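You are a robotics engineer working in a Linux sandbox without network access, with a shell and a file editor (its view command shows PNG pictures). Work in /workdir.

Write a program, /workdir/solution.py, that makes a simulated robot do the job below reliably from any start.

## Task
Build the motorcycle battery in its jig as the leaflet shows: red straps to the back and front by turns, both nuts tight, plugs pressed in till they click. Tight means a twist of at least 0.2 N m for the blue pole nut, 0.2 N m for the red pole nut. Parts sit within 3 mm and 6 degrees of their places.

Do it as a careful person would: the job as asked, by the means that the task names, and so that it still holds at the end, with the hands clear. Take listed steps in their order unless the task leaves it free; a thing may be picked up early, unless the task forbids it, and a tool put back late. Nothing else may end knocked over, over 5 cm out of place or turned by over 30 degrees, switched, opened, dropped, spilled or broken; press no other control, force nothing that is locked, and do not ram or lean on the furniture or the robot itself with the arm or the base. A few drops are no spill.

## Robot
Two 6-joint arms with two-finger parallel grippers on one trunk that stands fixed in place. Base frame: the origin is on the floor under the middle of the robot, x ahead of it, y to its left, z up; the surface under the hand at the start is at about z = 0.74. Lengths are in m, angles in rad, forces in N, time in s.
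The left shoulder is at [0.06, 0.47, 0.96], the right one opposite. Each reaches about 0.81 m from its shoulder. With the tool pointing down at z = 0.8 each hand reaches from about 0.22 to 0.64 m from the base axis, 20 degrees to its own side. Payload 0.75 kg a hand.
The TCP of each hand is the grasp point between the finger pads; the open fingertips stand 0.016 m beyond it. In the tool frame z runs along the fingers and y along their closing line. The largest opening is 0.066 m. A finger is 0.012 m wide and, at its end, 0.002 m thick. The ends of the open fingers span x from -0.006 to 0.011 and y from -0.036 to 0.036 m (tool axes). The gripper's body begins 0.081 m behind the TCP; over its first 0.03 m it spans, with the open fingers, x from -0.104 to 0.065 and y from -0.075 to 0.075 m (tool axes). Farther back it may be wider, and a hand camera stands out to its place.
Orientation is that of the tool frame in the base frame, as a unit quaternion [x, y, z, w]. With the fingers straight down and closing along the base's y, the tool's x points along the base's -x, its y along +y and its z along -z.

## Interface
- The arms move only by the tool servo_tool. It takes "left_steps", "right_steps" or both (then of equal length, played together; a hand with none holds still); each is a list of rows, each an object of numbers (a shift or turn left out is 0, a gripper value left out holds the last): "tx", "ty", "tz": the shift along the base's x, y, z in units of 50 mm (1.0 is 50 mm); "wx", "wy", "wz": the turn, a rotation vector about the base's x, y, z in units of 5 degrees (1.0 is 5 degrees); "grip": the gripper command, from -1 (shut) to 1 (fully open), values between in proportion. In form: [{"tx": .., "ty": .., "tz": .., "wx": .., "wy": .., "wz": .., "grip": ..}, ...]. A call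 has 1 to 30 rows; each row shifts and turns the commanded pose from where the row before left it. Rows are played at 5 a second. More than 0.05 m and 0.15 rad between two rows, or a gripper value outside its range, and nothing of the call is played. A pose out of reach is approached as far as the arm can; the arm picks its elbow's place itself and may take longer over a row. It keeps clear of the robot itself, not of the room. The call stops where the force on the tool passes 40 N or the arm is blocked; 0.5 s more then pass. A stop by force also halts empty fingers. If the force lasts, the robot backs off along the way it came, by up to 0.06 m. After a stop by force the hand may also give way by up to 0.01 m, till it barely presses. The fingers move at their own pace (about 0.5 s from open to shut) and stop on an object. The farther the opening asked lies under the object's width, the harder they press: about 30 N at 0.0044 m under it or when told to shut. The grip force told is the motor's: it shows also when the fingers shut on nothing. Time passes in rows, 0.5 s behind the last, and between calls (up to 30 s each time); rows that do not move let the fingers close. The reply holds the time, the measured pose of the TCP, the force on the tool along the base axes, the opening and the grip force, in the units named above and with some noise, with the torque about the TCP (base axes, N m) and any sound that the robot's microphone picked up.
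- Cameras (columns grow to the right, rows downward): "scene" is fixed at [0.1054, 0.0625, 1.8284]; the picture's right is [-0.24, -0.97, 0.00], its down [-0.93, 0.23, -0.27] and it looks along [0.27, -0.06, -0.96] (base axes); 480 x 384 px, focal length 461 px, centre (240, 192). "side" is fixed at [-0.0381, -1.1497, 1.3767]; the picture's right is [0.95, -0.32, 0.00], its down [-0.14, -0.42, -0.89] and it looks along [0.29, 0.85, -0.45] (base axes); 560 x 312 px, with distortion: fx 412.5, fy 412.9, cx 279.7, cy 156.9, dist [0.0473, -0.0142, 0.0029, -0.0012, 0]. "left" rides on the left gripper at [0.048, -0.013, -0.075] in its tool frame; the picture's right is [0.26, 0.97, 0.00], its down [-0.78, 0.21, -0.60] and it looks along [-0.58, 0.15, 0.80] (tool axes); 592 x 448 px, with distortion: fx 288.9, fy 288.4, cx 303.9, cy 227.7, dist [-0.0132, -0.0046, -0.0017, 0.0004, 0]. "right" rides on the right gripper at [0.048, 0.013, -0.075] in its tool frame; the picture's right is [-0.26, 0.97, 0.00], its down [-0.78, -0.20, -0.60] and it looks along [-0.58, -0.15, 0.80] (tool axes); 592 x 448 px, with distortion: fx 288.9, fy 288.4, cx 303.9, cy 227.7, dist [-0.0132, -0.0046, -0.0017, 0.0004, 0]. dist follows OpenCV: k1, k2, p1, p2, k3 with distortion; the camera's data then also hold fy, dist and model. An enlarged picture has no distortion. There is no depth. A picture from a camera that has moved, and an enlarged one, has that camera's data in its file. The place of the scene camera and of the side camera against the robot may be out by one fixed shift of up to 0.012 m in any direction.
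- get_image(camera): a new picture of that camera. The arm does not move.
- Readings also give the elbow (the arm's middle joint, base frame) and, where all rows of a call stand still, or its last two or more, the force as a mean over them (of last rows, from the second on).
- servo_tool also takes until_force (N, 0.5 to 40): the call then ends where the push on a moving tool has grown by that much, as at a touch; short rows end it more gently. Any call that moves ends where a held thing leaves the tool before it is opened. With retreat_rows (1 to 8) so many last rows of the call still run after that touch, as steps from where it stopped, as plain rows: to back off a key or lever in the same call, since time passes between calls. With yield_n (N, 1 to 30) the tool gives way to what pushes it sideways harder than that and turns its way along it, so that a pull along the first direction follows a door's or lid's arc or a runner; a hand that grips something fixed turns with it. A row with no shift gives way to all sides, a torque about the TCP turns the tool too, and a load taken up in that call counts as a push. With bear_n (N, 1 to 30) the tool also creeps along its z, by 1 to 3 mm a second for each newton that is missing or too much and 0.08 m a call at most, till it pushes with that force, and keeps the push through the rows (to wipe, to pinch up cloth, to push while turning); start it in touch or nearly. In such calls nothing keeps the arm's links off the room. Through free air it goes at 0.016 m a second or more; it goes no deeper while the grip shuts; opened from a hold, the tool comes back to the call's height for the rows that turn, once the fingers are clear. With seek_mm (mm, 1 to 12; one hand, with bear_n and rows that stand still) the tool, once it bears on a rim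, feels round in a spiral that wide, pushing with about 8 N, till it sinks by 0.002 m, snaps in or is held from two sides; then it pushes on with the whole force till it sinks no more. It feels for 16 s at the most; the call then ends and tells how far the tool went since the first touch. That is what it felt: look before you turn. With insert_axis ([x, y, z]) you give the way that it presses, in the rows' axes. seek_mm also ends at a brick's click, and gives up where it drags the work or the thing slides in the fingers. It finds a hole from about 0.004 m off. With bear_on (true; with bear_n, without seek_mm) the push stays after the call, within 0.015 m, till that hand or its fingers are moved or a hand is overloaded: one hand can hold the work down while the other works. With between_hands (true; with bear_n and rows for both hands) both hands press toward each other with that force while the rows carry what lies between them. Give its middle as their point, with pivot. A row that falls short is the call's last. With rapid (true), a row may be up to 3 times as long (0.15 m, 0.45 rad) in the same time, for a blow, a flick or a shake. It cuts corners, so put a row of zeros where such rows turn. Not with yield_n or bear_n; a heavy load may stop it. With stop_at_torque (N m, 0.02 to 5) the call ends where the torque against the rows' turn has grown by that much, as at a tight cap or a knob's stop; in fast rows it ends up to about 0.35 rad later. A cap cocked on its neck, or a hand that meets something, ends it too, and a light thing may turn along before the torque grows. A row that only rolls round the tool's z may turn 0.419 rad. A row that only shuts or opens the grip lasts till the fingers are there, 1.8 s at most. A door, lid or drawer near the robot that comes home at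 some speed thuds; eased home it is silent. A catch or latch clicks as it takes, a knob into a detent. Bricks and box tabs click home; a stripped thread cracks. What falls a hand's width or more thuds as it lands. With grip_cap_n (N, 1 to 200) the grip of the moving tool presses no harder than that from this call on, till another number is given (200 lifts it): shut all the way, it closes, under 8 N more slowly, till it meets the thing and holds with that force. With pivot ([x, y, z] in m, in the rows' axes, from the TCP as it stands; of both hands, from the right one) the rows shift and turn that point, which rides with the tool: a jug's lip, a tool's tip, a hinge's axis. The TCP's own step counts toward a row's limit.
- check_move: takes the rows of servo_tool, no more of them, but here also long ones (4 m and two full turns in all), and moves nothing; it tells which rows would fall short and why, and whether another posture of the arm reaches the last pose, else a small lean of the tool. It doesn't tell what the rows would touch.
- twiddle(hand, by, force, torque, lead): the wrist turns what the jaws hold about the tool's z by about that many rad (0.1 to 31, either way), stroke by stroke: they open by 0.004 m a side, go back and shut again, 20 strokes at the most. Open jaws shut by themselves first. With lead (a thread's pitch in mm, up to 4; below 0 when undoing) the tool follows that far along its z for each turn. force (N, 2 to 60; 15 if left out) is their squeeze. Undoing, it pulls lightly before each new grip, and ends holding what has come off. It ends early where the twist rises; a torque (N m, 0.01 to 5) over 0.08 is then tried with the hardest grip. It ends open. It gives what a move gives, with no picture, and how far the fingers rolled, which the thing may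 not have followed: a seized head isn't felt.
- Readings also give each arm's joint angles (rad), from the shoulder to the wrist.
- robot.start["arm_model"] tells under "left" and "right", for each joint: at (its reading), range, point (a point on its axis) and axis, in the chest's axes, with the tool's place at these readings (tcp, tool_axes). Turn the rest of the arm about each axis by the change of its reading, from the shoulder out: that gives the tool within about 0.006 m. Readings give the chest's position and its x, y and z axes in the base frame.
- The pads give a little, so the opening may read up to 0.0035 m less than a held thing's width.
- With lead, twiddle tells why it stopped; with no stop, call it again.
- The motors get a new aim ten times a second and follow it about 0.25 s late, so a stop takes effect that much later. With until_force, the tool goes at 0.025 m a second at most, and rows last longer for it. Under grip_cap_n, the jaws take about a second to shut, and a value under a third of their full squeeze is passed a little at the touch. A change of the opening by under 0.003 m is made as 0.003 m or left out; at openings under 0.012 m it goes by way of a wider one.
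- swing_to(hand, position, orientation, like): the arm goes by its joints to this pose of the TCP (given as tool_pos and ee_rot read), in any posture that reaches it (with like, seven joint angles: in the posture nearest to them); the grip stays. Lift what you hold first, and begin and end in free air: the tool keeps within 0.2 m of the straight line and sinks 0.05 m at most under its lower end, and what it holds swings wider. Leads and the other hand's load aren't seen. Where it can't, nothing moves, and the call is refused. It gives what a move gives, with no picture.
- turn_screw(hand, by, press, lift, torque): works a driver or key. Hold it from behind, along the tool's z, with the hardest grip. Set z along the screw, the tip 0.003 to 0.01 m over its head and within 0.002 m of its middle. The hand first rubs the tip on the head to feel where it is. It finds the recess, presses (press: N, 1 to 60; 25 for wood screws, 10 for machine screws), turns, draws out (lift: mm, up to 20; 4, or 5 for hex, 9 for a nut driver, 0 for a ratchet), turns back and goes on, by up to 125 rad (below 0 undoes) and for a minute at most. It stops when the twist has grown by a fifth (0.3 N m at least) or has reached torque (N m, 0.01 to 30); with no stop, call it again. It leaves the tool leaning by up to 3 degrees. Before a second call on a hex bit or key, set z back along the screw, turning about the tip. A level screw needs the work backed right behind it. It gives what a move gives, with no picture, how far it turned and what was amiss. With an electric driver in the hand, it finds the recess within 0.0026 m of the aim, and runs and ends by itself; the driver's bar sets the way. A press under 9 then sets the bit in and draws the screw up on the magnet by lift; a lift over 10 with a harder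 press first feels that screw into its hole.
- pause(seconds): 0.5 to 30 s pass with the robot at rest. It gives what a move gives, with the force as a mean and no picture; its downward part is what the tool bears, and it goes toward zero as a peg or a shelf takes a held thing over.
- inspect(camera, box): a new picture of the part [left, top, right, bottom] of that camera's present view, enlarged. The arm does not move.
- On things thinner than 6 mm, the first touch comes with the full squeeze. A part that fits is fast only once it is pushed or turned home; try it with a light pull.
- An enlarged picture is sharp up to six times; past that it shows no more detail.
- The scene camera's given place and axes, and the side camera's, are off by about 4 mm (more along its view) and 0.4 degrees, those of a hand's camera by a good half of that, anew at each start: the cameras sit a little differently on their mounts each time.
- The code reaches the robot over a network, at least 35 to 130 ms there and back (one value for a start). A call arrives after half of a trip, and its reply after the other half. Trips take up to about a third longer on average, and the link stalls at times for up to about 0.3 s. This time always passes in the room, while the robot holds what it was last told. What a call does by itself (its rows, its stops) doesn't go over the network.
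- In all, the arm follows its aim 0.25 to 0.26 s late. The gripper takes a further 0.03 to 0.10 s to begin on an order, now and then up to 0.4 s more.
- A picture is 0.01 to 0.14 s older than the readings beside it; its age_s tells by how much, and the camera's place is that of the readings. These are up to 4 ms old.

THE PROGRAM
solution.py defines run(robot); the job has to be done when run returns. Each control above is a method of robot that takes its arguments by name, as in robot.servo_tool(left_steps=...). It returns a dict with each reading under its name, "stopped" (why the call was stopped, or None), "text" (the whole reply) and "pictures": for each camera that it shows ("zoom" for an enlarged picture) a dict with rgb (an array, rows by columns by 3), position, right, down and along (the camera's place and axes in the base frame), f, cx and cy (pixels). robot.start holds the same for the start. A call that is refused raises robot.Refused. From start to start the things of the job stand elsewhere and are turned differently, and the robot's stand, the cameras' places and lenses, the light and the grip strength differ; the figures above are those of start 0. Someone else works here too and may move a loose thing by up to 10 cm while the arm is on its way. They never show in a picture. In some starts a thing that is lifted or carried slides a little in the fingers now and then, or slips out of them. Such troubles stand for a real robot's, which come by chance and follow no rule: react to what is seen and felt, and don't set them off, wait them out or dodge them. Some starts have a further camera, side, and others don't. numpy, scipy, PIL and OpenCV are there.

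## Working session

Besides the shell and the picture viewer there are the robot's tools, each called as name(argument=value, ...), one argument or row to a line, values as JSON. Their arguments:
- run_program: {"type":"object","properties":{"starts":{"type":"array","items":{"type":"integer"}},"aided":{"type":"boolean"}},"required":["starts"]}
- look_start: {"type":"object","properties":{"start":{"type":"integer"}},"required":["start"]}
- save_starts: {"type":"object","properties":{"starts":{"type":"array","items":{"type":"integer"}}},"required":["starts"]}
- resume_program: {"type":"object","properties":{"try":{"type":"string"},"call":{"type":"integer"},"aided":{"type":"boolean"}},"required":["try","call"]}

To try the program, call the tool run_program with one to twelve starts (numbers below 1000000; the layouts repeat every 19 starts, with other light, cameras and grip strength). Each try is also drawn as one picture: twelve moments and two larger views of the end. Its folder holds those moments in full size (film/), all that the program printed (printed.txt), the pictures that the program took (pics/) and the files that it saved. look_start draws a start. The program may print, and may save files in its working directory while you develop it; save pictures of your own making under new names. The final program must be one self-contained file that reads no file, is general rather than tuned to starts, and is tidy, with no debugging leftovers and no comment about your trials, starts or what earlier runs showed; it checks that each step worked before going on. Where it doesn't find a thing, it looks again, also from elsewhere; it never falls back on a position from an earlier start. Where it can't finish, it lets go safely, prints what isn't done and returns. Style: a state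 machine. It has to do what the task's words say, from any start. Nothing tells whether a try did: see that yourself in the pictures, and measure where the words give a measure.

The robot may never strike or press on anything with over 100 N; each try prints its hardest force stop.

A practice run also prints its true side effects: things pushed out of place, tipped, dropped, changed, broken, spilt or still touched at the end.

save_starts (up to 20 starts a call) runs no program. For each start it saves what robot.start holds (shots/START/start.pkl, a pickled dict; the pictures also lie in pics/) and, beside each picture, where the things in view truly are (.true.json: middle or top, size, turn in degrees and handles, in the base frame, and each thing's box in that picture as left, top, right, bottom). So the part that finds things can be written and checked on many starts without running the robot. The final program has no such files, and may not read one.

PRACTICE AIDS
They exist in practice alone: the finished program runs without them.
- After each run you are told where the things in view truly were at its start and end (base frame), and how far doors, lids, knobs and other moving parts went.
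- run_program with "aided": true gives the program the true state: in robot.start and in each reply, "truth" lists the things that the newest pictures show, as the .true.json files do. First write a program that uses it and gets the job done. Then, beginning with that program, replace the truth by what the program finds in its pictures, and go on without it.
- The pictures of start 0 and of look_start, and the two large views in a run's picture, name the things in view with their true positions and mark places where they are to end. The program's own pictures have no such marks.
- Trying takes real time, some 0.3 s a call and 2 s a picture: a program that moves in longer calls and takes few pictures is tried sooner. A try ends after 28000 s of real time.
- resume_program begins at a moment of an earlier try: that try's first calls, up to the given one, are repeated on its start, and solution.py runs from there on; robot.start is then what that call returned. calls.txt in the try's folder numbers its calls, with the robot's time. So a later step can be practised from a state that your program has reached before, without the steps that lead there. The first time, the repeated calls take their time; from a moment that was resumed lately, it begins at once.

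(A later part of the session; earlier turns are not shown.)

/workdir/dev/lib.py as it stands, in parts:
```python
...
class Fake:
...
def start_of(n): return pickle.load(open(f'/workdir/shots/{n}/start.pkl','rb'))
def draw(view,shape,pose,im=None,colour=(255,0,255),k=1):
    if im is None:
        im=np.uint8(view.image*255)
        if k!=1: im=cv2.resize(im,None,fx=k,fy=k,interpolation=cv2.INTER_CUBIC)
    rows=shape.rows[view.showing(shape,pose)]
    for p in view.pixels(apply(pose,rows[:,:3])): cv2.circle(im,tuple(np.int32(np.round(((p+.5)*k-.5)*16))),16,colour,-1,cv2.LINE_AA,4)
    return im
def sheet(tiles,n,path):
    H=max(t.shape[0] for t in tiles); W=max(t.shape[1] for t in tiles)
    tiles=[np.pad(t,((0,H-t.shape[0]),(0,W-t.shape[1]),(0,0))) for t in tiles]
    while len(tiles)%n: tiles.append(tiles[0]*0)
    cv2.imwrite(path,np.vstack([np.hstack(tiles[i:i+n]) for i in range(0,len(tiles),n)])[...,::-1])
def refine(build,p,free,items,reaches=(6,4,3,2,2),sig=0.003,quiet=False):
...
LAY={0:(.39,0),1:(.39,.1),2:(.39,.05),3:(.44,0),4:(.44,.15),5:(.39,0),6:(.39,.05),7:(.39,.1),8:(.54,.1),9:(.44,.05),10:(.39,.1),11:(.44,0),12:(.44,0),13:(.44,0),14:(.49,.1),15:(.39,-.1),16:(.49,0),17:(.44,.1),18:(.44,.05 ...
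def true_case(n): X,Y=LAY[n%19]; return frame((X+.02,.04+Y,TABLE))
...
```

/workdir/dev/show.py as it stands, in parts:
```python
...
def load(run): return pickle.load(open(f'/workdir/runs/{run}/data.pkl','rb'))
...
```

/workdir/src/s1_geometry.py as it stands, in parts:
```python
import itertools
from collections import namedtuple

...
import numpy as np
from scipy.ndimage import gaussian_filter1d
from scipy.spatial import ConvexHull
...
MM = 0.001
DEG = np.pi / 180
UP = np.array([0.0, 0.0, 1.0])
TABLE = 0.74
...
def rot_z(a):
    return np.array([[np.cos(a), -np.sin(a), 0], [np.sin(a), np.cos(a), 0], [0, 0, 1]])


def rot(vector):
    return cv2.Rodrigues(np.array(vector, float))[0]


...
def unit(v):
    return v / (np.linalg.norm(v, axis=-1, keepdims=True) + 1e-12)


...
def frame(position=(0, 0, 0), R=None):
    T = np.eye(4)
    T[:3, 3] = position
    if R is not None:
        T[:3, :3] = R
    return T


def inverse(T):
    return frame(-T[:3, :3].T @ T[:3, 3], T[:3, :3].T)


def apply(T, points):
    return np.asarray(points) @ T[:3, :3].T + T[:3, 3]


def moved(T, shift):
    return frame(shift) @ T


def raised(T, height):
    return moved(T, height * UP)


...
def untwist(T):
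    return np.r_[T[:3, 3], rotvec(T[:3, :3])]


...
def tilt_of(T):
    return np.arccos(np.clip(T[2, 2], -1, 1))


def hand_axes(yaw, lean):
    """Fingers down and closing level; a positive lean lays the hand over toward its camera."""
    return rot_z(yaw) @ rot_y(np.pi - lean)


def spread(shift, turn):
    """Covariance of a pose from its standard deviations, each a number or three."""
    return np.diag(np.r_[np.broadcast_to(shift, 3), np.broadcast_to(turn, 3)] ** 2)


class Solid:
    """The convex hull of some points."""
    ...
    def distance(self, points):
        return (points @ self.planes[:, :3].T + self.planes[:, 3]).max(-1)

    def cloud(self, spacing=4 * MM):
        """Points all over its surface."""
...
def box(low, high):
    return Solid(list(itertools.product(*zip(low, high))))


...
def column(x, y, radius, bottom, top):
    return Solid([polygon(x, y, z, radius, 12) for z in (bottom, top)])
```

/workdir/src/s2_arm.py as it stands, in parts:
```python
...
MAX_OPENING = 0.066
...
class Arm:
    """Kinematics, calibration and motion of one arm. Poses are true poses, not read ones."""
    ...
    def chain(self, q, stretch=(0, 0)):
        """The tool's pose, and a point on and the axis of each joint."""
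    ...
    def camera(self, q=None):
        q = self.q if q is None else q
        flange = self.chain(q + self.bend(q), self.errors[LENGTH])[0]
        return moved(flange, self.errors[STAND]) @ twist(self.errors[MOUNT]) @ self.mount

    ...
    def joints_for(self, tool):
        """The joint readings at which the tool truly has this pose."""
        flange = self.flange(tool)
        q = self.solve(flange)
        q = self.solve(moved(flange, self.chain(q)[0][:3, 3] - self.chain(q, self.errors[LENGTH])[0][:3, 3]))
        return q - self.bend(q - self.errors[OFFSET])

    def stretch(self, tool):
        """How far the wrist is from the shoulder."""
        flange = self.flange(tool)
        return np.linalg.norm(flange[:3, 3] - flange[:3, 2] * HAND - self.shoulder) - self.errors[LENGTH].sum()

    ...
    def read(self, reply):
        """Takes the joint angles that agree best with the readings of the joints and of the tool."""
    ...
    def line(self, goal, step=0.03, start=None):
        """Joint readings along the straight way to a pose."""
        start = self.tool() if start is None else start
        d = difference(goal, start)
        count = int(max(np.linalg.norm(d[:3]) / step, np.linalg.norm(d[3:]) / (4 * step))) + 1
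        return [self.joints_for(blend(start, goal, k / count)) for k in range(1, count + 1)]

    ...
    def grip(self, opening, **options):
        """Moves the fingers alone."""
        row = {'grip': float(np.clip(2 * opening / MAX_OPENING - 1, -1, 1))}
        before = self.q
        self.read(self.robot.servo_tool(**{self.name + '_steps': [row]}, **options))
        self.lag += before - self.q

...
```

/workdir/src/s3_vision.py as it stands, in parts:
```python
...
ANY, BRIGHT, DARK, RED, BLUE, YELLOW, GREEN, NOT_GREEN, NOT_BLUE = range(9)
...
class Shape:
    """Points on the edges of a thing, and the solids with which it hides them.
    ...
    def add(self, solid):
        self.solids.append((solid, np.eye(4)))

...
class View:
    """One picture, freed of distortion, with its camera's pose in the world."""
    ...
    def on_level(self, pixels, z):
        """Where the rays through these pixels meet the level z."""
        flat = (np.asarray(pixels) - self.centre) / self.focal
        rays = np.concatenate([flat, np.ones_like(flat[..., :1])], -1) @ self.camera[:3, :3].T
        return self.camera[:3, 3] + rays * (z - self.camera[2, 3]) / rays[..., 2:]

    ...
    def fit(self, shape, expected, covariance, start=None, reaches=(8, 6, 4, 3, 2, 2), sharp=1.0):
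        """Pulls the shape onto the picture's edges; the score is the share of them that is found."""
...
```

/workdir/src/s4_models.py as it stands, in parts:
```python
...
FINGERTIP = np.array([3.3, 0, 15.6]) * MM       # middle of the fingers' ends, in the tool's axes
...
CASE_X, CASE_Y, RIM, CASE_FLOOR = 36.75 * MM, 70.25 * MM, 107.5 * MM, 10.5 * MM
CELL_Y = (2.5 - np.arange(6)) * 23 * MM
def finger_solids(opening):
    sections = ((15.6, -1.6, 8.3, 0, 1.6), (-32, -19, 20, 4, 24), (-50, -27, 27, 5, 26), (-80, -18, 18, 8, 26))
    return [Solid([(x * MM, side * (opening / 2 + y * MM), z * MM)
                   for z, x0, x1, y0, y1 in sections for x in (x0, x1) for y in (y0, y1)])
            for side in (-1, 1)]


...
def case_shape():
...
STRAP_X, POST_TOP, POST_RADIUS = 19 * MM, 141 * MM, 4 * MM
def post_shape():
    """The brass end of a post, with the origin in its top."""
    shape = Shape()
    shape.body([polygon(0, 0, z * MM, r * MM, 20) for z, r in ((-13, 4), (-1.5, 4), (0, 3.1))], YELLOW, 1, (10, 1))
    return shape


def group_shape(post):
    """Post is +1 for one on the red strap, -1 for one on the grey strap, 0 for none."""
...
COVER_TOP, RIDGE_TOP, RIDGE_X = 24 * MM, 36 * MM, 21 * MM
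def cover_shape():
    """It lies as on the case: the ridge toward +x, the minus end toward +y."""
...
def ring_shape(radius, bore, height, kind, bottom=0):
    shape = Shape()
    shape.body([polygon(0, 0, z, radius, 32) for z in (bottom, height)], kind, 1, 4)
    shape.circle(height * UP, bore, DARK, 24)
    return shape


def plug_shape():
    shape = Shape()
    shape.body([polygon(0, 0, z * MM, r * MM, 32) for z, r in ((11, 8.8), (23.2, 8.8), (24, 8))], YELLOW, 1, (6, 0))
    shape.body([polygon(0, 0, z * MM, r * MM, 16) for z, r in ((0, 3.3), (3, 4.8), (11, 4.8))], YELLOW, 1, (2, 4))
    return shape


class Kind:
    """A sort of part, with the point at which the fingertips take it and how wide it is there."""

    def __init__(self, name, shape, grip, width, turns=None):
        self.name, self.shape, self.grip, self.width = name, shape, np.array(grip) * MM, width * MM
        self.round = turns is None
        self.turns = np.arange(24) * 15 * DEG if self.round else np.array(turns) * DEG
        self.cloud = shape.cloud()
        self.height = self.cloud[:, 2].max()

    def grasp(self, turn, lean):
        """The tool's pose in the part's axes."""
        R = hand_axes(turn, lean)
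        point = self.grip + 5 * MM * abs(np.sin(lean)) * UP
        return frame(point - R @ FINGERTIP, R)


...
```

View /workdir/pics/s.png

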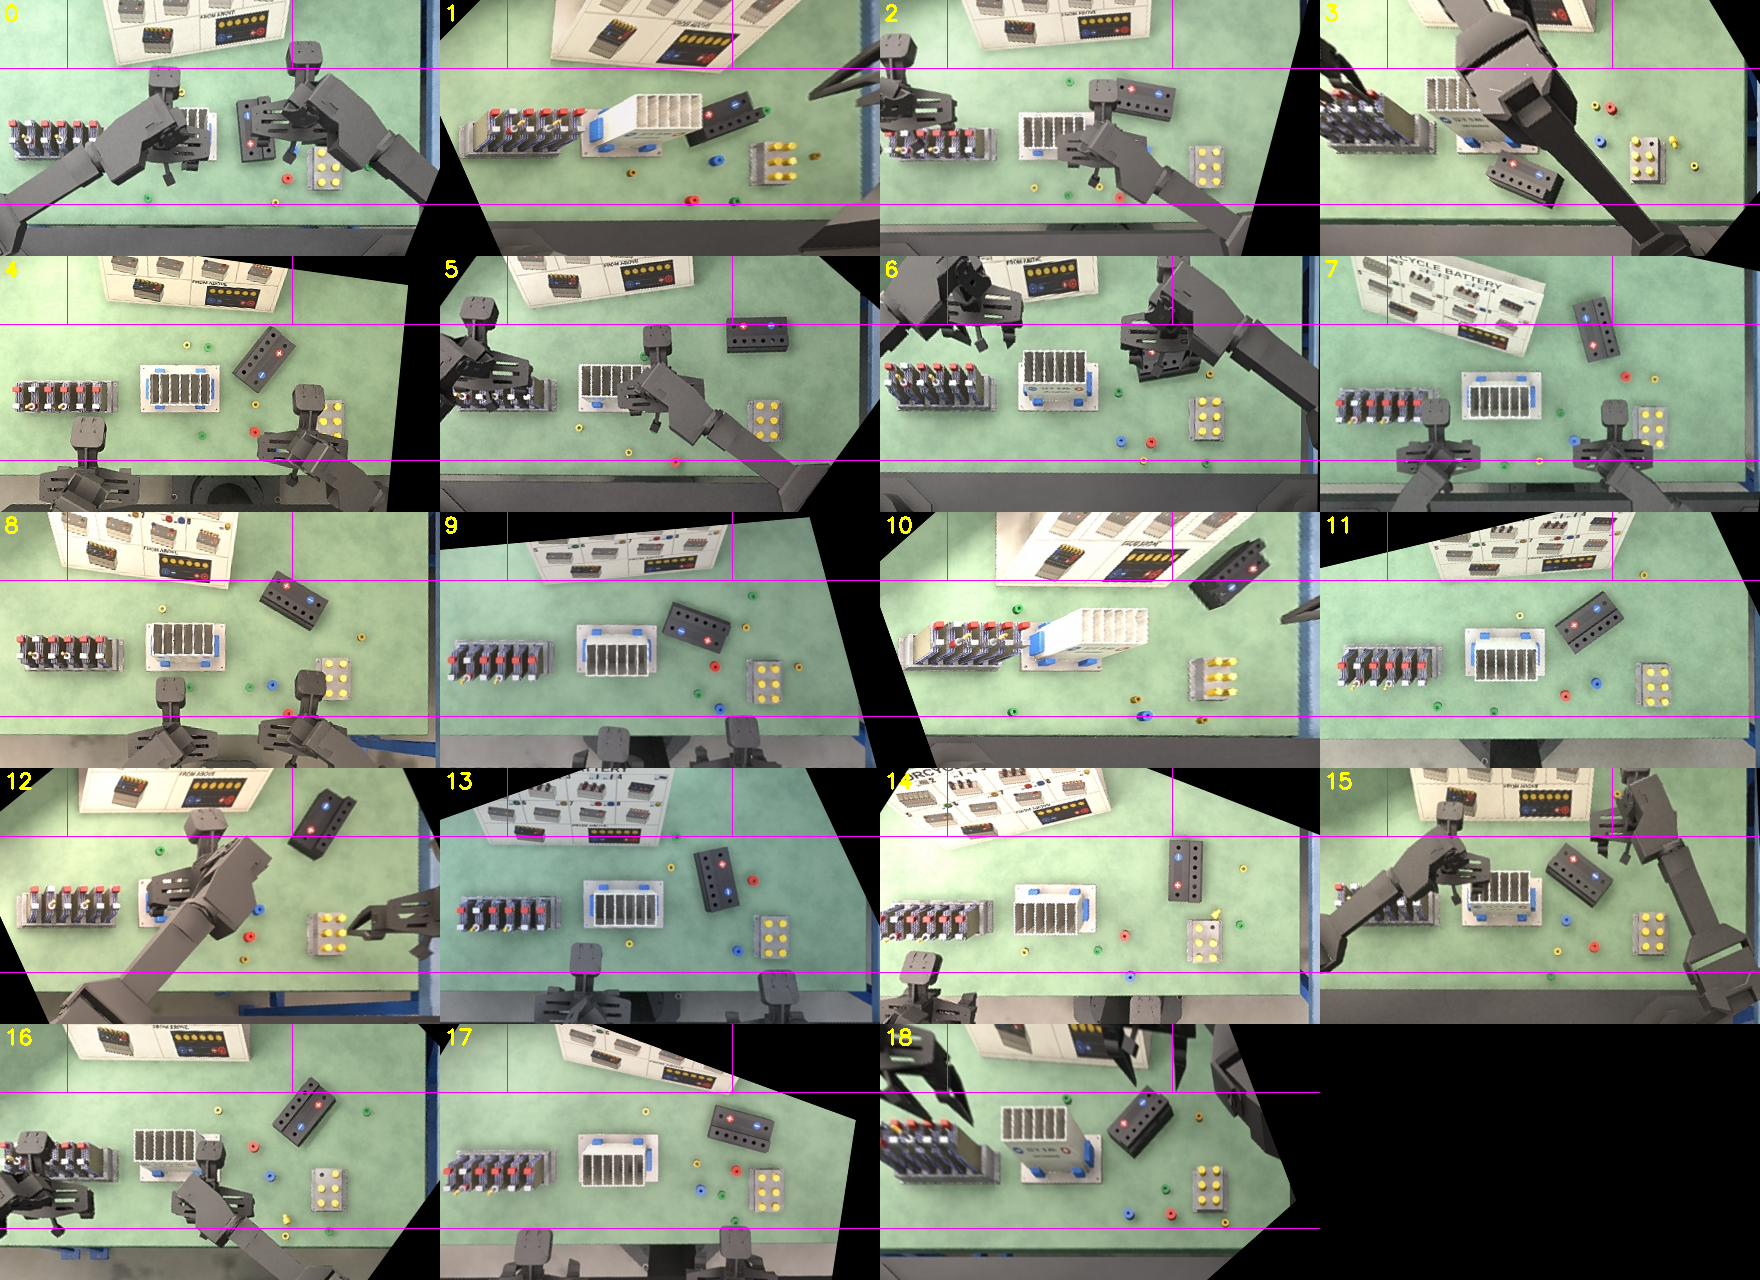

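```bash
cd /workdir; cat > dev/t.py <<'EOF'
exec(open('/workdir/dev/lib.py').read())
s=start_of(1); v=View(s['pictures']['scene'])
a,b=v.on_level([(118,238),(218,152)],.742); print(a,b,np.linalg.norm(a-b)); u=unit(b-a)
for p,px in((a,(31,106)),(b,(167,36))):
    e=v.camera[:3,3]; r=v.on_level(px,.74)-e; t=((p-e)@u)/(r@u); q=e+t*r; print(q-p)
def leaf(p):
    sh=Shape(); W,D,H=p['W'],p['D'],p['H']; c=[np.array(x) for x in((0,-W,0.002),(0,W,0.002),(D,W,H),(D,-W,H))]; m=np.mean(c,0); n=unit(np.array([-H,0,D]))
    for i in range(4): sh.line(c[i],c[(i+1)%4],m-(c[i]+c[(i+1)%4])/2,BRIGHT,40,(n,-n))
    return sh
p=dict(W=.2,D=.13,H=.24); items=[]; T=[]
for n in(1,2,5,10,16,7,0,18,3,15):
    s=start_of(n); v=View(s['pictures']['scene']); c=true_case(n); best=None; sh=leaf(p)
    for dx in(.13,.2):
      for dy in(-.06,0,.06):
        for yaw in(-14,-7,0,7,14):
            f=v.fit(sh,c@frame((dx,dy,0),rot_z(yaw*DEG)),spread((.05,.05,.003),(.005,.005,.1)),reaches=(20,15,10,6,4,3,2))
            if best is None or f.score>best.score: best=f
    items.append([v,best.pose,best.pose,spread((.05,.05,.005),(.007,.007,.1))]); print(n,round(best.score,2),np.round(untwist(inverse(c)@best.pose),3))
p=refine(leaf,p,['W','D','H'],items,(10,8,6,4,3,2,2),0.03)
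sheet([draw(i[0],leaf(p),i[1]) for i in items],4,'pics/s.png')
EOF
python3 dev/t.py
```

```text
[0.606  0.3107 0.742 ] [ 0.5503 -0.0511  0.742 ] 0.3660933859024058
[ 0.1584 -0.0244  0.2619]
[ 0.1321 -0.0203  0.2777]
1 0.37 [ 0.187 -0.026 -0.     0.001 -0.    -0.013]
2 0.6 [ 0.231 -0.023 -0.     0.    -0.001  0.084]
5 0.6 [ 0.239  0.013 -0.     0.     0.     0.139]
10 0.51 [ 0.21  -0.073 -0.001  0.001  0.001 -0.005]
16 0.59 [ 0.249  0.048 -0.     0.     0.    -0.013]
7 0.5 [ 0.191  0.119  0.    -0.     0.001 -0.293]
0 0.63 [ 0.208 -0.039 -0.001  0.    -0.     0.164]
18 0.52 [ 0.242 -0.003  0.003  0.001  0.    -0.069]
3 0.35 [ 0.234 -0.047  0.001  0.001  0.     0.021]
15 0.51 [ 0.208 -0.021 -0.    -0.    -0.    -0.002]
score 0.68 W=210.59(0.49) D=138.31(1.25) H=239.30(1.54)
```

View /workdir/pics/s.png

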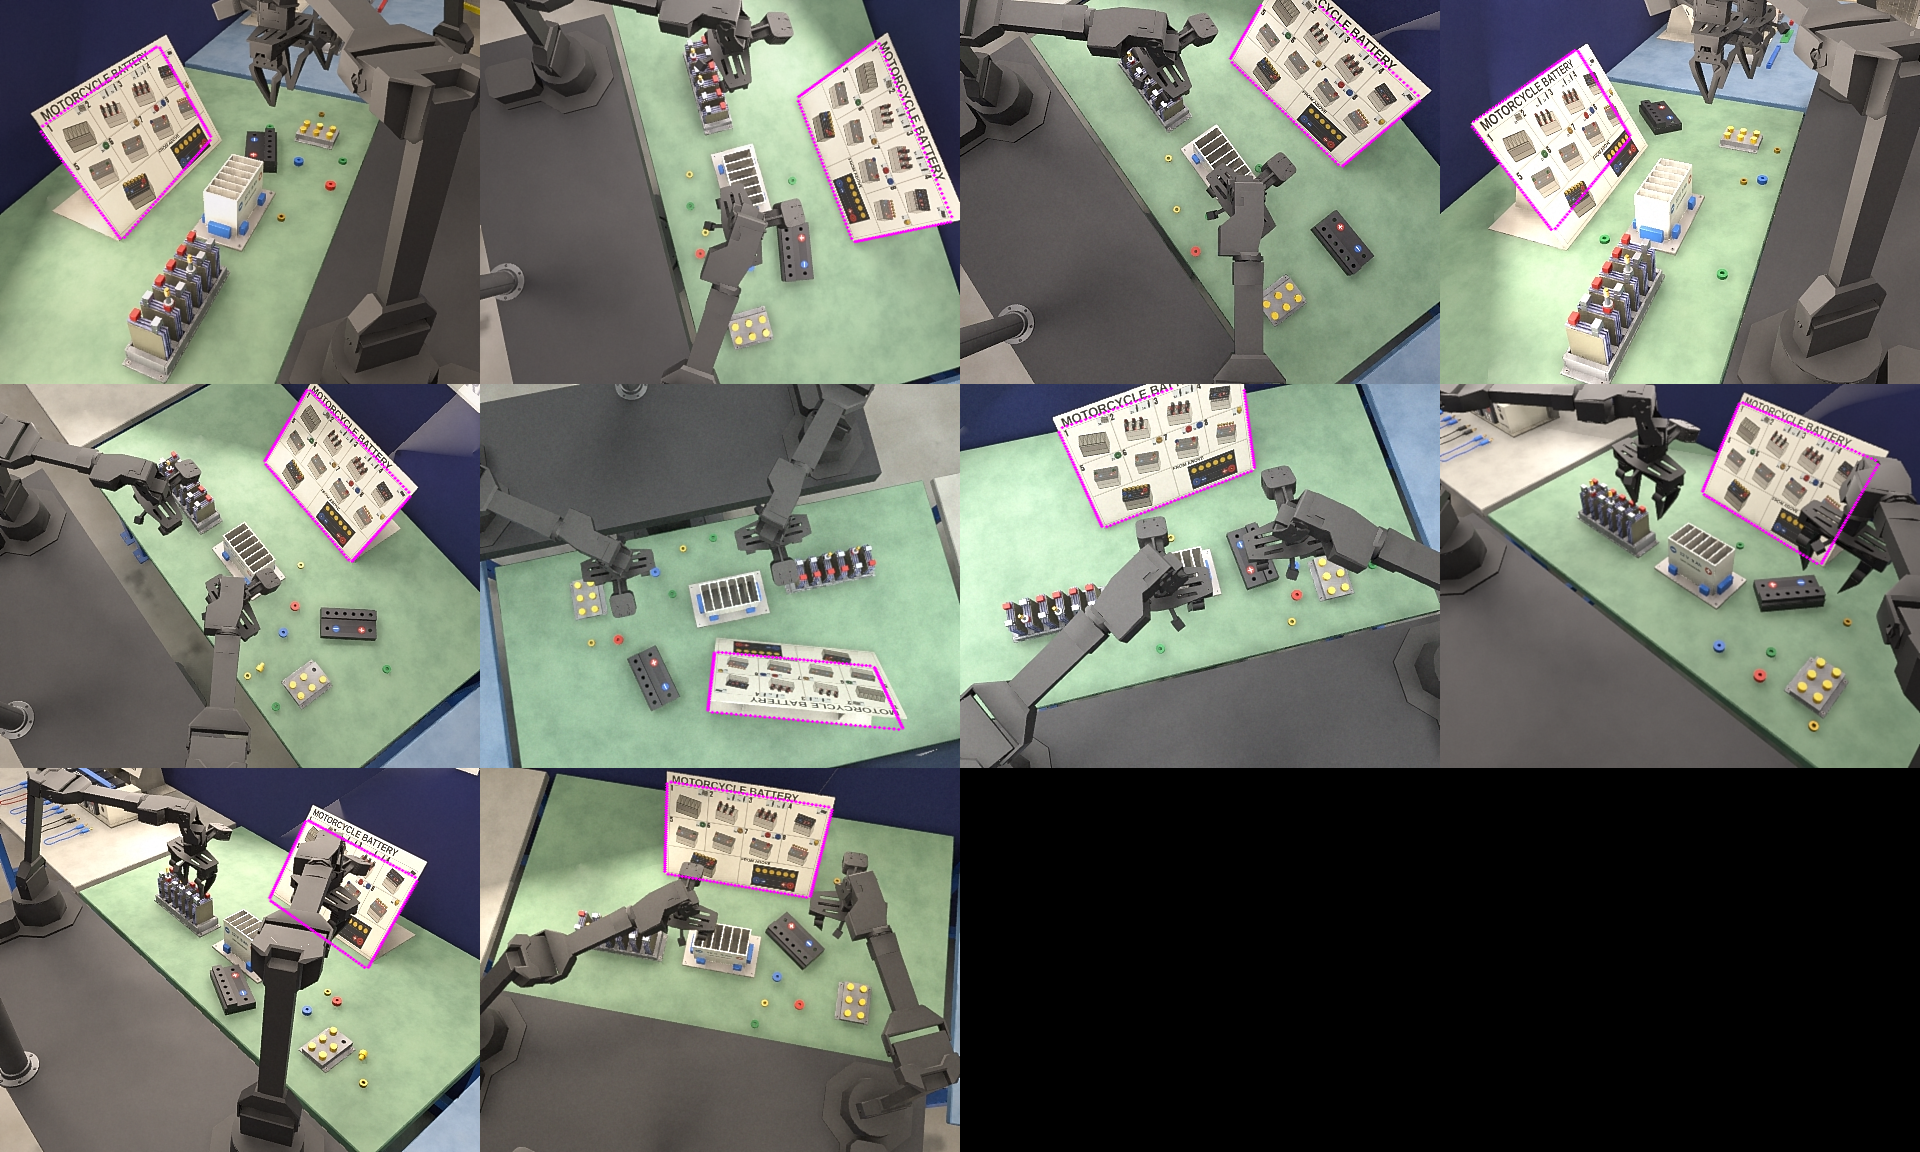

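```bash
cd /workdir; python3 - <<'EOF'
import re
p='src/s4_models.py'; s=open(p).read()
i=s.index('class Kind:')
s=s[:i]+'''def leaflet_shape():
    """The origin is in the middle of its lower edge."""
    corners = np.array([(0, -210, 2), (0, 210, 2), (156, 210, 270), (156, -210, 270)]) * MM
    face = unit(np.array([-270, 0, 156]))
    shape = Shape()
    for a, b in zip(corners, np.roll(corners, -1, 0)):
        shape.line(a, b, corners.mean(0) - (a + b) / 2, BRIGHT, 40, (face, -face))
    shape.add(Solid([corners, corners * (1, 1, 0) + (0.002, 0, 0)]))
    return shape


CASE, LEAFLET, POST = case_shape(), leaflet_shape(), post_shape()


class Kind:
    """A sort of part.

    grip: where the fingertips take it; width: how wide it is there; mark: the colour and place of
    a patch by which it is first noticed; holds: the turns and slides of a hand that holds it
    (any turn, for a round part); sides: how it may lie, as turns from upright.
    """

    def __init__(self, name, shape, grip, width, mark, holds=None, sides=((0, 90, 0),)):
        self.name, self.shape, self.grip, self.width = name, shape, np.array(grip) * MM, width * MM
        self.colour, self.mark = mark[0], np.array(mark[1:]) * MM
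        self.round = holds is None
        self.holds = np.array(holds or [(turn, 0) for turn in range(0, 360, 15)]) * (DEG, MM)
        self.cloud = shape.cloud()
        self.middle = (self.cloud.min(0) + self.cloud.max(0)) / 2
        self.rests = [np.eye(4)]
        for side in sides:
            pose = frame(R=rot(np.array(side) * DEG)) @ frame(-self.middle)
            self.rests.append(raised(pose, -apply(pose, self.cloud)[:, 2].min()))

    def grasp(self, hold, lean):
        """The tool's pose in the part's axes. A leaning finger puts its lower corner to the grip."""
        turn, slide = self.holds[hold]
        R = hand_axes(turn, lean)
        point = self.grip + (0, slide, 5 * MM * abs(np.sin(lean))) + 4.5 * MM * R[:, 2] * (1, 1, 0)
        return frame(point - R @ FINGERTIP, R)


MINUS, PLAIN, PLUS = (
    Kind(name, group_shape(post), (0, 0, 100.5), 49.6, (RED, 19, 0, 104), ((90, 0), (-90, 0)), ((90, 0, 0), (-90, 0, 0)))
    for name, post in (('minus end group', -1), ('plate group', 0), ('plus end group', 1)))
COVER = Kind('cover', cover_shape(), (21, 0, 26.5), 26, (RED, -19, -34.4, 24),
             list(itertools.product((90, -90), (0, 23, -23, 46, -46))), ())
SEAL = Kind('seal', ring_shape(10.5 * MM, 4.5 * MM, 8 * MM, GREEN), (0, 0, 2), 21, (GREEN, 0, 0, 4))
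BUSH = Kind('bush', ring_shape(8.5 * MM, 4.5 * MM, 9 * MM, YELLOW), (0, 0, 2.5), 17, (YELLOW, 0, 0, 4.5))
BLUE_NUT, RED_NUT = (
    Kind(name, ring_shape(12.3 * MM, 4.3 * MM, 15 * MM, colour, 3 * MM), (0, 0, 5.5), 24.5, (colour, 0, 0, 9))
    for name, colour in (('blue nut', BLUE), ('red nut', RED)))
PLUG = Kind('plug', plug_shape(), (0, 0, 14.5), 17.6, (YELLOW, 0, 0, 16))
GROUPS, NUTS = (MINUS, PLAIN, PLUS), (BLUE_NUT, RED_NUT)
KINDS = GROUPS + NUTS + (COVER, SEAL, BUSH, PLUG)
'''
open(p,'w').write(s)
p='src/s1_geometry.py'; s=open(p).read()
s=s.replace("import itertools\n","import functools\nimport itertools\n").replace("import gaussian_filter1d","import distance_transform_edt, gaussian_filter1d")
open(p,'w').write(s)
EOF
cat > src/s6_plan.py <<'EOF'


# ---------------------------------------------------------------- the table, and ways to move things

TRAVEL = TABLE + 0.18           # height at which the lowest point of hand and load passes over all else
TABLE_FRONT = -0.19             # how far the table can be used in front of the case's middle
HAND_BODY = [box((-0.027, -0.076, -0.112), (0.027, 0.076, -0.079)),
             box((0.02, -0.028, -0.125), (0.068, 0.028, -0.071)),
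             box((-0.105, -0.026, -0.14), (-0.02, 0.026, -0.086)),
             column(0, 0, 0.045, -0.25, -0.11)]
HAND_CLOUD = np.concatenate([solid.cloud(0.012) for solid in finger_solids(0.04) + HAND_BODY])
RACK_SLOT = box((-0.04, -0.024, -0.006), (0.04, 0.024, 0.026))          # about the foot of a group
TRAY_SOCKET = box((-0.02, -0.02, -0.007), (0.02, 0.02, 0.0105))         # about the foot of a plug
LEANS = sorted(np.arange(-90, 91, 5) * DEG, key=abs)

Move = namedtuple('Move', 'cost arm grasp target')
NO_MOVE = Move(np.inf, None, None, None)


class Part:
    def __init__(self, kind, pose):
        self.kind, self.pose, self.fitted = kind, pose, False


class Table:
    """What is known to stand on the table."""

    def __init__(self, case, leaflet):
        self.case, self.leaflet = case, leaflet
        self.parts = []
        self.fixed = np.r_[apply(case, CASE.cloud()), apply(leaflet, LEAFLET.solids[0][0].cloud(6 * MM))]

    def obstacles(self, but):
        return np.concatenate([self.fixed] + [apply(part.pose, part.kind.cloud)
                                              for part in self.parts if part is not but])

    def blockers(self, but):
        return [(part.kind.shape, part.pose, 0.3 * MM) for part in self.parts if part not in but]

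    def free_spots(self, part, rest):
        """Poses with room around them in which the part can be put down between the arms."""
        cell, corner = 4 * MM, np.array([0.1, -0.5])
        free = np.ones((180, 250), bool)
        taken = np.clip((self.obstacles(part)[:, :2] - corner) / cell, 0, (179, 249)).astype(int)
        free[taken[:, 0], taken[:, 1]] = False
        free[:int((max(0.22, self.case[0, 3] + TABLE_FRONT) - corner[0]) / cell)] = False
        room = distance_transform_edt(free) * cell
        places = np.array(list(itertools.product(np.arange(0.26, 0.66, 0.012), np.arange(-0.3, 0.3, 0.012))))
        upright = tilt_of(rest) < 0.1
        for yaw in np.arange(0, 360, 360 if upright and part.kind.round else 30) * DEG:
            pose = frame(R=rot_z(yaw)) @ rest
            footprint = np.unique(np.round(apply(pose, part.kind.cloud)[:, :2] / (2 * cell)), axis=0) * 2 * cell
            cells = ((places[:, None] + footprint - corner) / cell).astype(int)
            gap = room[cells[..., 0], cells[..., 1]].min(1)
            for y in (-0.12, -0.04, 0.04, 0.12):
                best = np.argmax(np.where(gap > 0.014, np.minimum(gap, 0.05), -1)
                                 - 0.2 * np.linalg.norm(places - (0.32, y), axis=1))
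                if gap[best] > 0.014:
                    yield moved(pose, (*places[best], TABLE))


def clearance(tool, solids, points):
    """The least distance of the hand from some points."""
    local, least = apply(inverse(tool), points), 0.012
    for solid in solids:
        near = local[((local > solid.points.min(0) - least) & (local < solid.points.max(0) + least)).all(1)]
        least = min(least, solid.distance(near).min(initial=least))
    return least


def trunk_gap(arm, tool):
    """How far the hand, where the robot reckons it to be, stays from the robot's own trunk."""
    if tool[0, 3] > 0.38:
        return 0.1
    x, y, z = apply(arm.chain(arm.joints_for(tool))[0], HAND_CLOUD).T
    return min(np.maximum(x - 0.18, z - 0.83).min(), np.max([x - 0.15, 0.36 - abs(y), z - 0.95], axis=0).min())


def hover(arm, tool, height, point=FINGERTIP):
    """The pose raised, and tipped toward the shoulder about a point of the tool if it is too far."""
    tool = raised(tool, height)
    pivot = apply(tool, point)
    tip = frame(pivot, rot(unit(np.cross(UP, arm.shoulder - pivot)) * DEG)) @ frame(-pivot)
    for _ in range(35):
        if arm.stretch(tool) < 0.594:
            break
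        tool = tip @ tool
    return tool


class Stance:
    """A pose of a part, from which it has to go straight up by so much, and how it can be held there."""

    def __init__(self, table, part, pose, rise=0.02, gap=12 * MM):
        self.kind, self.pose, self.rise = part.kind, pose, rise
        self.fingers = finger_solids(min(part.kind.width + gap, MAX_OPENING))
        self.table, self.part = table, part
        self.efforts = functools.cache(self.efforts)

    @functools.cached_property
    def points(self):
        points = self.table.obstacles(self.part)
        return points[np.linalg.norm(points - self.pose[:3, 3] - 0.1 * UP, axis=1) < 0.27]

    def efforts(self, arm, lean):
        """What speaks against each hold. Any holds of a round part are as good as another for the other end."""
        return np.array([self.effort(arm, self.pose @ self.kind.grasp(hold, lean)) + abs(slide) / 0.04
                         for hold, (_, slide) in enumerate(self.kind.holds)])

    def effort(self, arm, tool):
        slant = np.arccos(np.clip(-tool[2, 2], -1, 1))
        if slant > 56 * DEG or abs(tool[2, 1]) > 0.13 or arm.stretch(raised(tool, self.rise)) > 0.598:
            return np.inf
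        strain = max(arm.strain(tool), arm.strain(raised(tool, self.rise)), (0.03 - trunk_gap(arm, tool)) / 0.02)
        if strain >= 1:
            return np.inf
        above = hover(arm, tool, 0.07)
        fingers = clearance(tool, self.fingers, self.points)
        body = min(clearance(tool, HAND_BODY, self.points), apply(tool, HAND_CLOUD[HAND_CLOUD[:, 2] < -0.06])[:, 2].min() - TABLE,
                   clearance(above, self.fingers + HAND_BODY, self.points) if above[2, 2] != tool[2, 2] else 1)
        if fingers < 0.5 * MM or body < 3 * MM:
            return np.inf
        return (0.5 * (slant / (25 * DEG)) ** 2 + 2 * strain ** 2
                + 2 * max(0, 1 - fingers / (5 * MM)) ** 2 + 3 * max(0, 1 - body / (12 * MM)) ** 2)


def best_move(arms, start, end, limit=np.inf):
    """The easiest way for one arm to take a part from one stance to another, if it costs less than the limit."""
    kind, best = start.kind, NO_MOVE
    tilts = np.array([tilt_of(start.pose), tilt_of(end.pose)])
    for lean, arm in itertools.product(LEANS, arms):
        slants = np.abs(abs(lean) - tilts)
        if slants.max() > 56 * DEG or 0.5 * (slants ** 2).sum() / (25 * DEG) ** 2 > min(limit, best.cost):
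            continue
        picks = start.efforts(arm, lean) + (0.3 if lean < 0 else 0)
        if picks.min() > min(limit, best.cost):
            continue
        places = end.efforts(arm, lean)
        i, j = (picks.argmin(), places.argmin()) if kind.round else [(picks + places).argmin()] * 2
        if picks[i] + places[j] < min(limit, best.cost):
            target = end.pose @ frame(R=rot_z(kind.holds[j, 0] - kind.holds[i, 0]))
            best = Move(picks[i] + places[j], arm, kind.grasp(i, lean), target)
    return best


def plan(table, arms, part, goal):
    """The first move on the easiest way to a goal, by way of the table if need be, and whether it is the last."""
    start, detour = Stance(table, part, part.pose), 4.0 if part.kind in (SEAL, BUSH, COVER) + NUTS else 7.0
    best = best_move(arms, start, goal)
    if best.cost < detour:
        return best, True
    direct = best
    spots = [Stance(table, part, pose) for pose in table.free_spots(part, part.kind.rests[0])]
    for spot in spots:
        first = best_move(arms, start, spot, best.cost - detour)
        if first.arm:
            cost = first.cost + detour + best_move(arms, spot, goal, best.cost - detour - first.cost).cost
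            best = first._replace(cost=cost) if cost < best.cost else best
    if best.arm:
        return best, best is direct
    lying = min(part.kind.rests, key=lambda rest: np.linalg.norm(rest[2, :3] - part.pose[2, :3]))
    onward = [(spot, best_move(arms, spot, goal).cost) for spot in spots]
    for spot in (Stance(table, part, pose) for pose in table.free_spots(part, lying)):
        first = best_move(arms, start, spot, best.cost)
        for second, rest in onward if first.arm else ():
            cost = first.cost + rest + best_move(arms, spot, second, best.cost - first.cost - rest).cost
            best = first._replace(cost=cost) if cost < best.cost else best
    return best._replace(cost=best.cost + 2 * detour), False
EOF
cat > dev/p1.py <<'EOF'
exec(open('/workdir/dev/lib.py').read())
K={'minus end group':MINUS,'small plate group':PLAIN,'plus end group':PLUS,'small battery cover':COVER,'post seal':SEAL,'terminal bush':BUSH,'blue pole nut':BLUE_NUT,'red pole nut':RED_NUT,'filler plug':PLUG}
def truth_table(n):
    T=[]
    for f in sorted(glob.glob(f'/workdir/shots/{n}/pics/*.true.json')):
        J=json.load(open(f)); J=[v for v in J.values() if isinstance(v,list)][0]
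        T+=[t for t in J if not any(u['centre']==t['centre'] for u in T)]
    case=true_case(n); tb=Table(case,case@frame((0.2,0,0))); X,Y=LAY[n]
    for t in T:
        k=K[t['name']]; c=t['centre']
        if k is PLUG:
            if t['tilt']>20: tb.parts.append(Part(k,frame((c[0],c[1],TABLE),rot_z(t['yaw']*DEG))@k.rests[1]))
        elif k not in GROUPS: tb.parts.append(Part(k,frame((c[0],c[1],TABLE),rot_z((t['yaw']+90)*DEG))))
    for i,k in enumerate((PLAIN,PLAIN,MINUS,PLAIN,PLUS,PLAIN)):
        p=Part(k,frame((X,.23+Y+.036*i,.746),rot_z(np.pi*(k is PLUS)))); tb.parts.append(p); tb.fixed=np.r_[tb.fixed,apply(p.pose,RACK_SLOT.cloud())]
    for x,y in list(itertools.product((-.096,-.06,-.024),(-.313,-.349)))[:6-sum(p.kind is PLUG for p in tb.parts)]:
        p=Part(PLUG,frame((X+x,Y+y,.747))); tb.parts.append(p); tb.fixed=np.r_[tb.fixed,apply(p.pose,TRAY_SOCKET.cloud())]
    return tb
if __name__=='__main__':
  for n in map(int,sys.argv[1:]):
    r=Fake(start_of(n)); arms=[Arm(r,h) for h in('left','right')]; tb=truth_table(n); case=tb.case; t0=time.time()
    jobs=[(k,frame((0,CELL_Y[c],CASE_FLOOR),rot_z(np.pi*(c%2))),0,.105) for k,c in((MINUS,0),(PLAIN,2),(PLAIN,4),(PLAIN,1),(PLAIN,3),(PLUS,5))]+[(COVER,frame((0,0,.101)),.01,.028)]
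    for Ks,z,rel in(((SEAL,SEAL),.125,.012),((BUSH,BUSH),.133,.006),(NUTS,.142,.007)): jobs+=[(k,frame((-STRAP_X,y,z)),rel,.02) for k,y in zip(Ks,CELL_Y[[0,5]])]
    jobs+=[(PLUG,frame((RIDGE_X,y,.126)),.002,.015) for y in CELL_Y]; out=[]
    for k,t,rel,rise in jobs:
        c=[p for p in tb.parts if p.kind is k and not p.fitted]
        if not c: out.append(k.name[:4]+':none'); continue
        p=min(c,key=lambda p:np.linalg.norm((p.pose-case@t)[:2,3])); s=k.name[:4]+':'
        for _ in range(4):
            m,last=plan(tb,arms,p,Stance(tb,p,raised(case@t,rel),rise,5*MM))
            if m.arm is None: s+='X'; break
            s+='%s%d(%.1f)'%(m.arm.name[0],round(np.arctan2(-m.grasp[2,0],-m.grasp[2,2])/DEG*-1),m.cost); p.pose=m.target
            if last: break
        p.pose=case@t; p.fitted=True; out.append(s)
    print(n,' '.join(out),'%.0fs'%(time.time()-t0),flush=True)
EOF
(python3 dev/p1.py 0 1 3 7 15 > /tmp/a.txt 2>&1 & python3 dev/p1.py 2 8 14 16 17 > /tmp/b.txt 2>&1; wait); cat /tmp/a.txt /tmp/b.txt
```

```text
0 minu:l0(0.2) plat:l-15(0.5) plat:l-20(1.1) plat:l-5(0.3) plat:l-15(0.8) plus:l-25(1.4) cove:r-25(2.0) seal:l-10(0.3) seal:r-10(0.2) bush:l40(4.6) bush:r-10(0.3) blue:r-30(1.9) red :r-10(0.2) plug:r35(2.8) plug:r-30(2.0) plug:r-25(1.5) plug:r-20(1.1) plug:r-20(0.7) plug:r-15(0.5) 19s
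1 minu:l0(0.2) plat:l0(0.2) plat:l0(0.2) plat:l0(0.2) plat:l0(0.2) plus:l-5(0.2) cove:l-25(3.1) seal:l-30(2.5) seal:r-30(1.5) bush:l-20(1.3) bush:r-30(1.5) blue:l-20(0.7) red :l-10(0.3) plug:l-50(6.1) plug:l45(5.1) plug:l-40(4.2) plug:r-40(3.6) plug:r-35(2.9) plug:r-35(2.4) 27s
3 minu:l-15(0.5) plat:l-20(1.1) plat:l30(2.2) plat:l-15(0.8) plat:l-25(1.5) plus:l-30(2.7) cove:l-15(3.3) seal:l-35(2.8) seal:r15(0.7) bush:r-35(2.7) bush:r-15(0.5) blue:r-40(2.8) red :r-15(0.6) plug:r-40(4.5) plug:r-40(3.1) plug:r-35(2.4) plug:r-30(1.8) plug:r-25(1.4) plug:r-25(1.2) 20s
7 minu:l0(0.2) plat:l0(0.2) plat:l0(0.2) plat:l0(0.2) plat:l0(0.2) plus:l-5(0.2) cove:r-35(6.4) seal:l-15(0.4) seal:l-10(0.2) bush:l-10(0.3) bush:r-30(1.5) blue:l-5(0.0) red :r-30(1.5) plug:l-50(6.1) plug:l45(5.0) plug:l-40(4.2) plug:r-40(3.6) plug:r-35(2.9) plug:r-35(2.4) 43s
15 minu:l-20(1.2) plat:l-35(2.3) plat:l35(4.4) plat:l-30(1.6) plat:l-35(2.9) plus:l0(7.2)r0(0.2) cove:r5(0.4) seal:r-15(0.5) seal:r-5(0.0) bush:r-10(0.3) bush:r-20(0.7) blue:r-10(0.4) red :r-5(0.0) plug:r-15(0.6) plug:r-15(0.5) plug:r-10(0.3) plug:r-5(0.1) plug:r0(0.1) plug:r-5(0.1) 14s
2 minu:l0(0.2) plat:l0(0.2) plat:l-10(0.4) plat:l0(0.2) plat:l-5(0.3) plus:l-15(0.8) cove:r-20(6.1)l-25(1.1) seal:l-10(0.3) seal:l-25(1.6) bush:l0(0.0) bush:l-5(0.1) blue:l-30(1.9) red :l-10(0.4) plug:r-45(5.2) plug:r-40(3.5) plug:r-35(2.8) plug:r-30(2.1) plug:r-25(1.6) plug:r-25(1.2) 47s
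8 minu:l-20(1.4) plat:l-25(2.3) plat:l30(3.4) plat:l-25(1.8) plat:l-30(2.6) plus:l-35(4.4) cove:r-35(16.8)l-45(7.3) seal:l15(0.7) seal:l-25(1.0) bush:l40(4.6) bush:r-50(4.8) blue:l-35(2.1) red :l-30(1.9) plug:r-5(7.8)l-20(0.7) plug:r-5(8.2)l-20(1.1) plug:r-5(8.4)l-25(1.3) plug:r-5(8.8)l-25(1.7) plug:r-5(9.3)l-30(2.1) plug:r-5(9.9)l-30(2.7) 69s
/workdir/src/s6_plan.py:166: RuntimeWarning: invalid value encountered in scalar subtract
  cost = first.cost + rest + best_move(arms, spot, second, best.cost - first.cost - rest).cost
14 minu:l-5(0.3) plat:l-15(0.6) plat:l-20(1.4) plat:l-10(0.5) plat:l-20(1.1) plus:l-25(1.7) cove:r-10(19.0)r-30(14.0)l-45(6.8) seal:l-5(0.0) seal:r-40(3.3) bush:l5(0.3) bush:r-40(3.3) blue:l-10(0.2) red :l-20(0.8) plug:r0(7.4)l-15(0.4) plug:r0(7.4)l-15(0.4) plug:r0(7.4)l-15(0.4) plug:r-55(7.5) plug:r0(7.8)l-20(0.7) plug:r-50(5.7) 99s
16 minu:l-25(1.5) plat:l-35(2.5) plat:l35(4.5) plat:l-30(1.9) plat:l-35(3.1) plus:l0(10.3)r-40(3.3) cove:r-25(8.3)l-35(2.7) seal:r-40(4.1) seal:r-25(1.0) bush:r-45(4.6) bush:r-25(1.0) blue:r-45(3.9) red :r-25(1.1) plug:r-50(10.9)l-20(0.6) plug:r45(4.4) plug:r-40(3.7) plug:r-40(3.0) plug:r-35(2.5) plug:r-35(2.4) 72s
17 minu:l0(0.2) plat:l0(0.2) plat:l-10(0.4) plat:l0(0.2) plat:l-5(0.3) plus:l-15(0.8) cove:r-10(4.2)l0(0.0) seal:l-30(1.5) seal:l-30(1.7) bush:r-55(13.5)l0(0.0) bush:l-25(1.2) blue:l-20(0.7) red :r-35(2.3) plug:r0(7.2)l-5(0.1) plug:r0(7.2)l-5(0.1) plug:l-45(5.2) plug:r-50(4.9) plug:r-40(4.5) plug:r-45(3.7) 51s
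```

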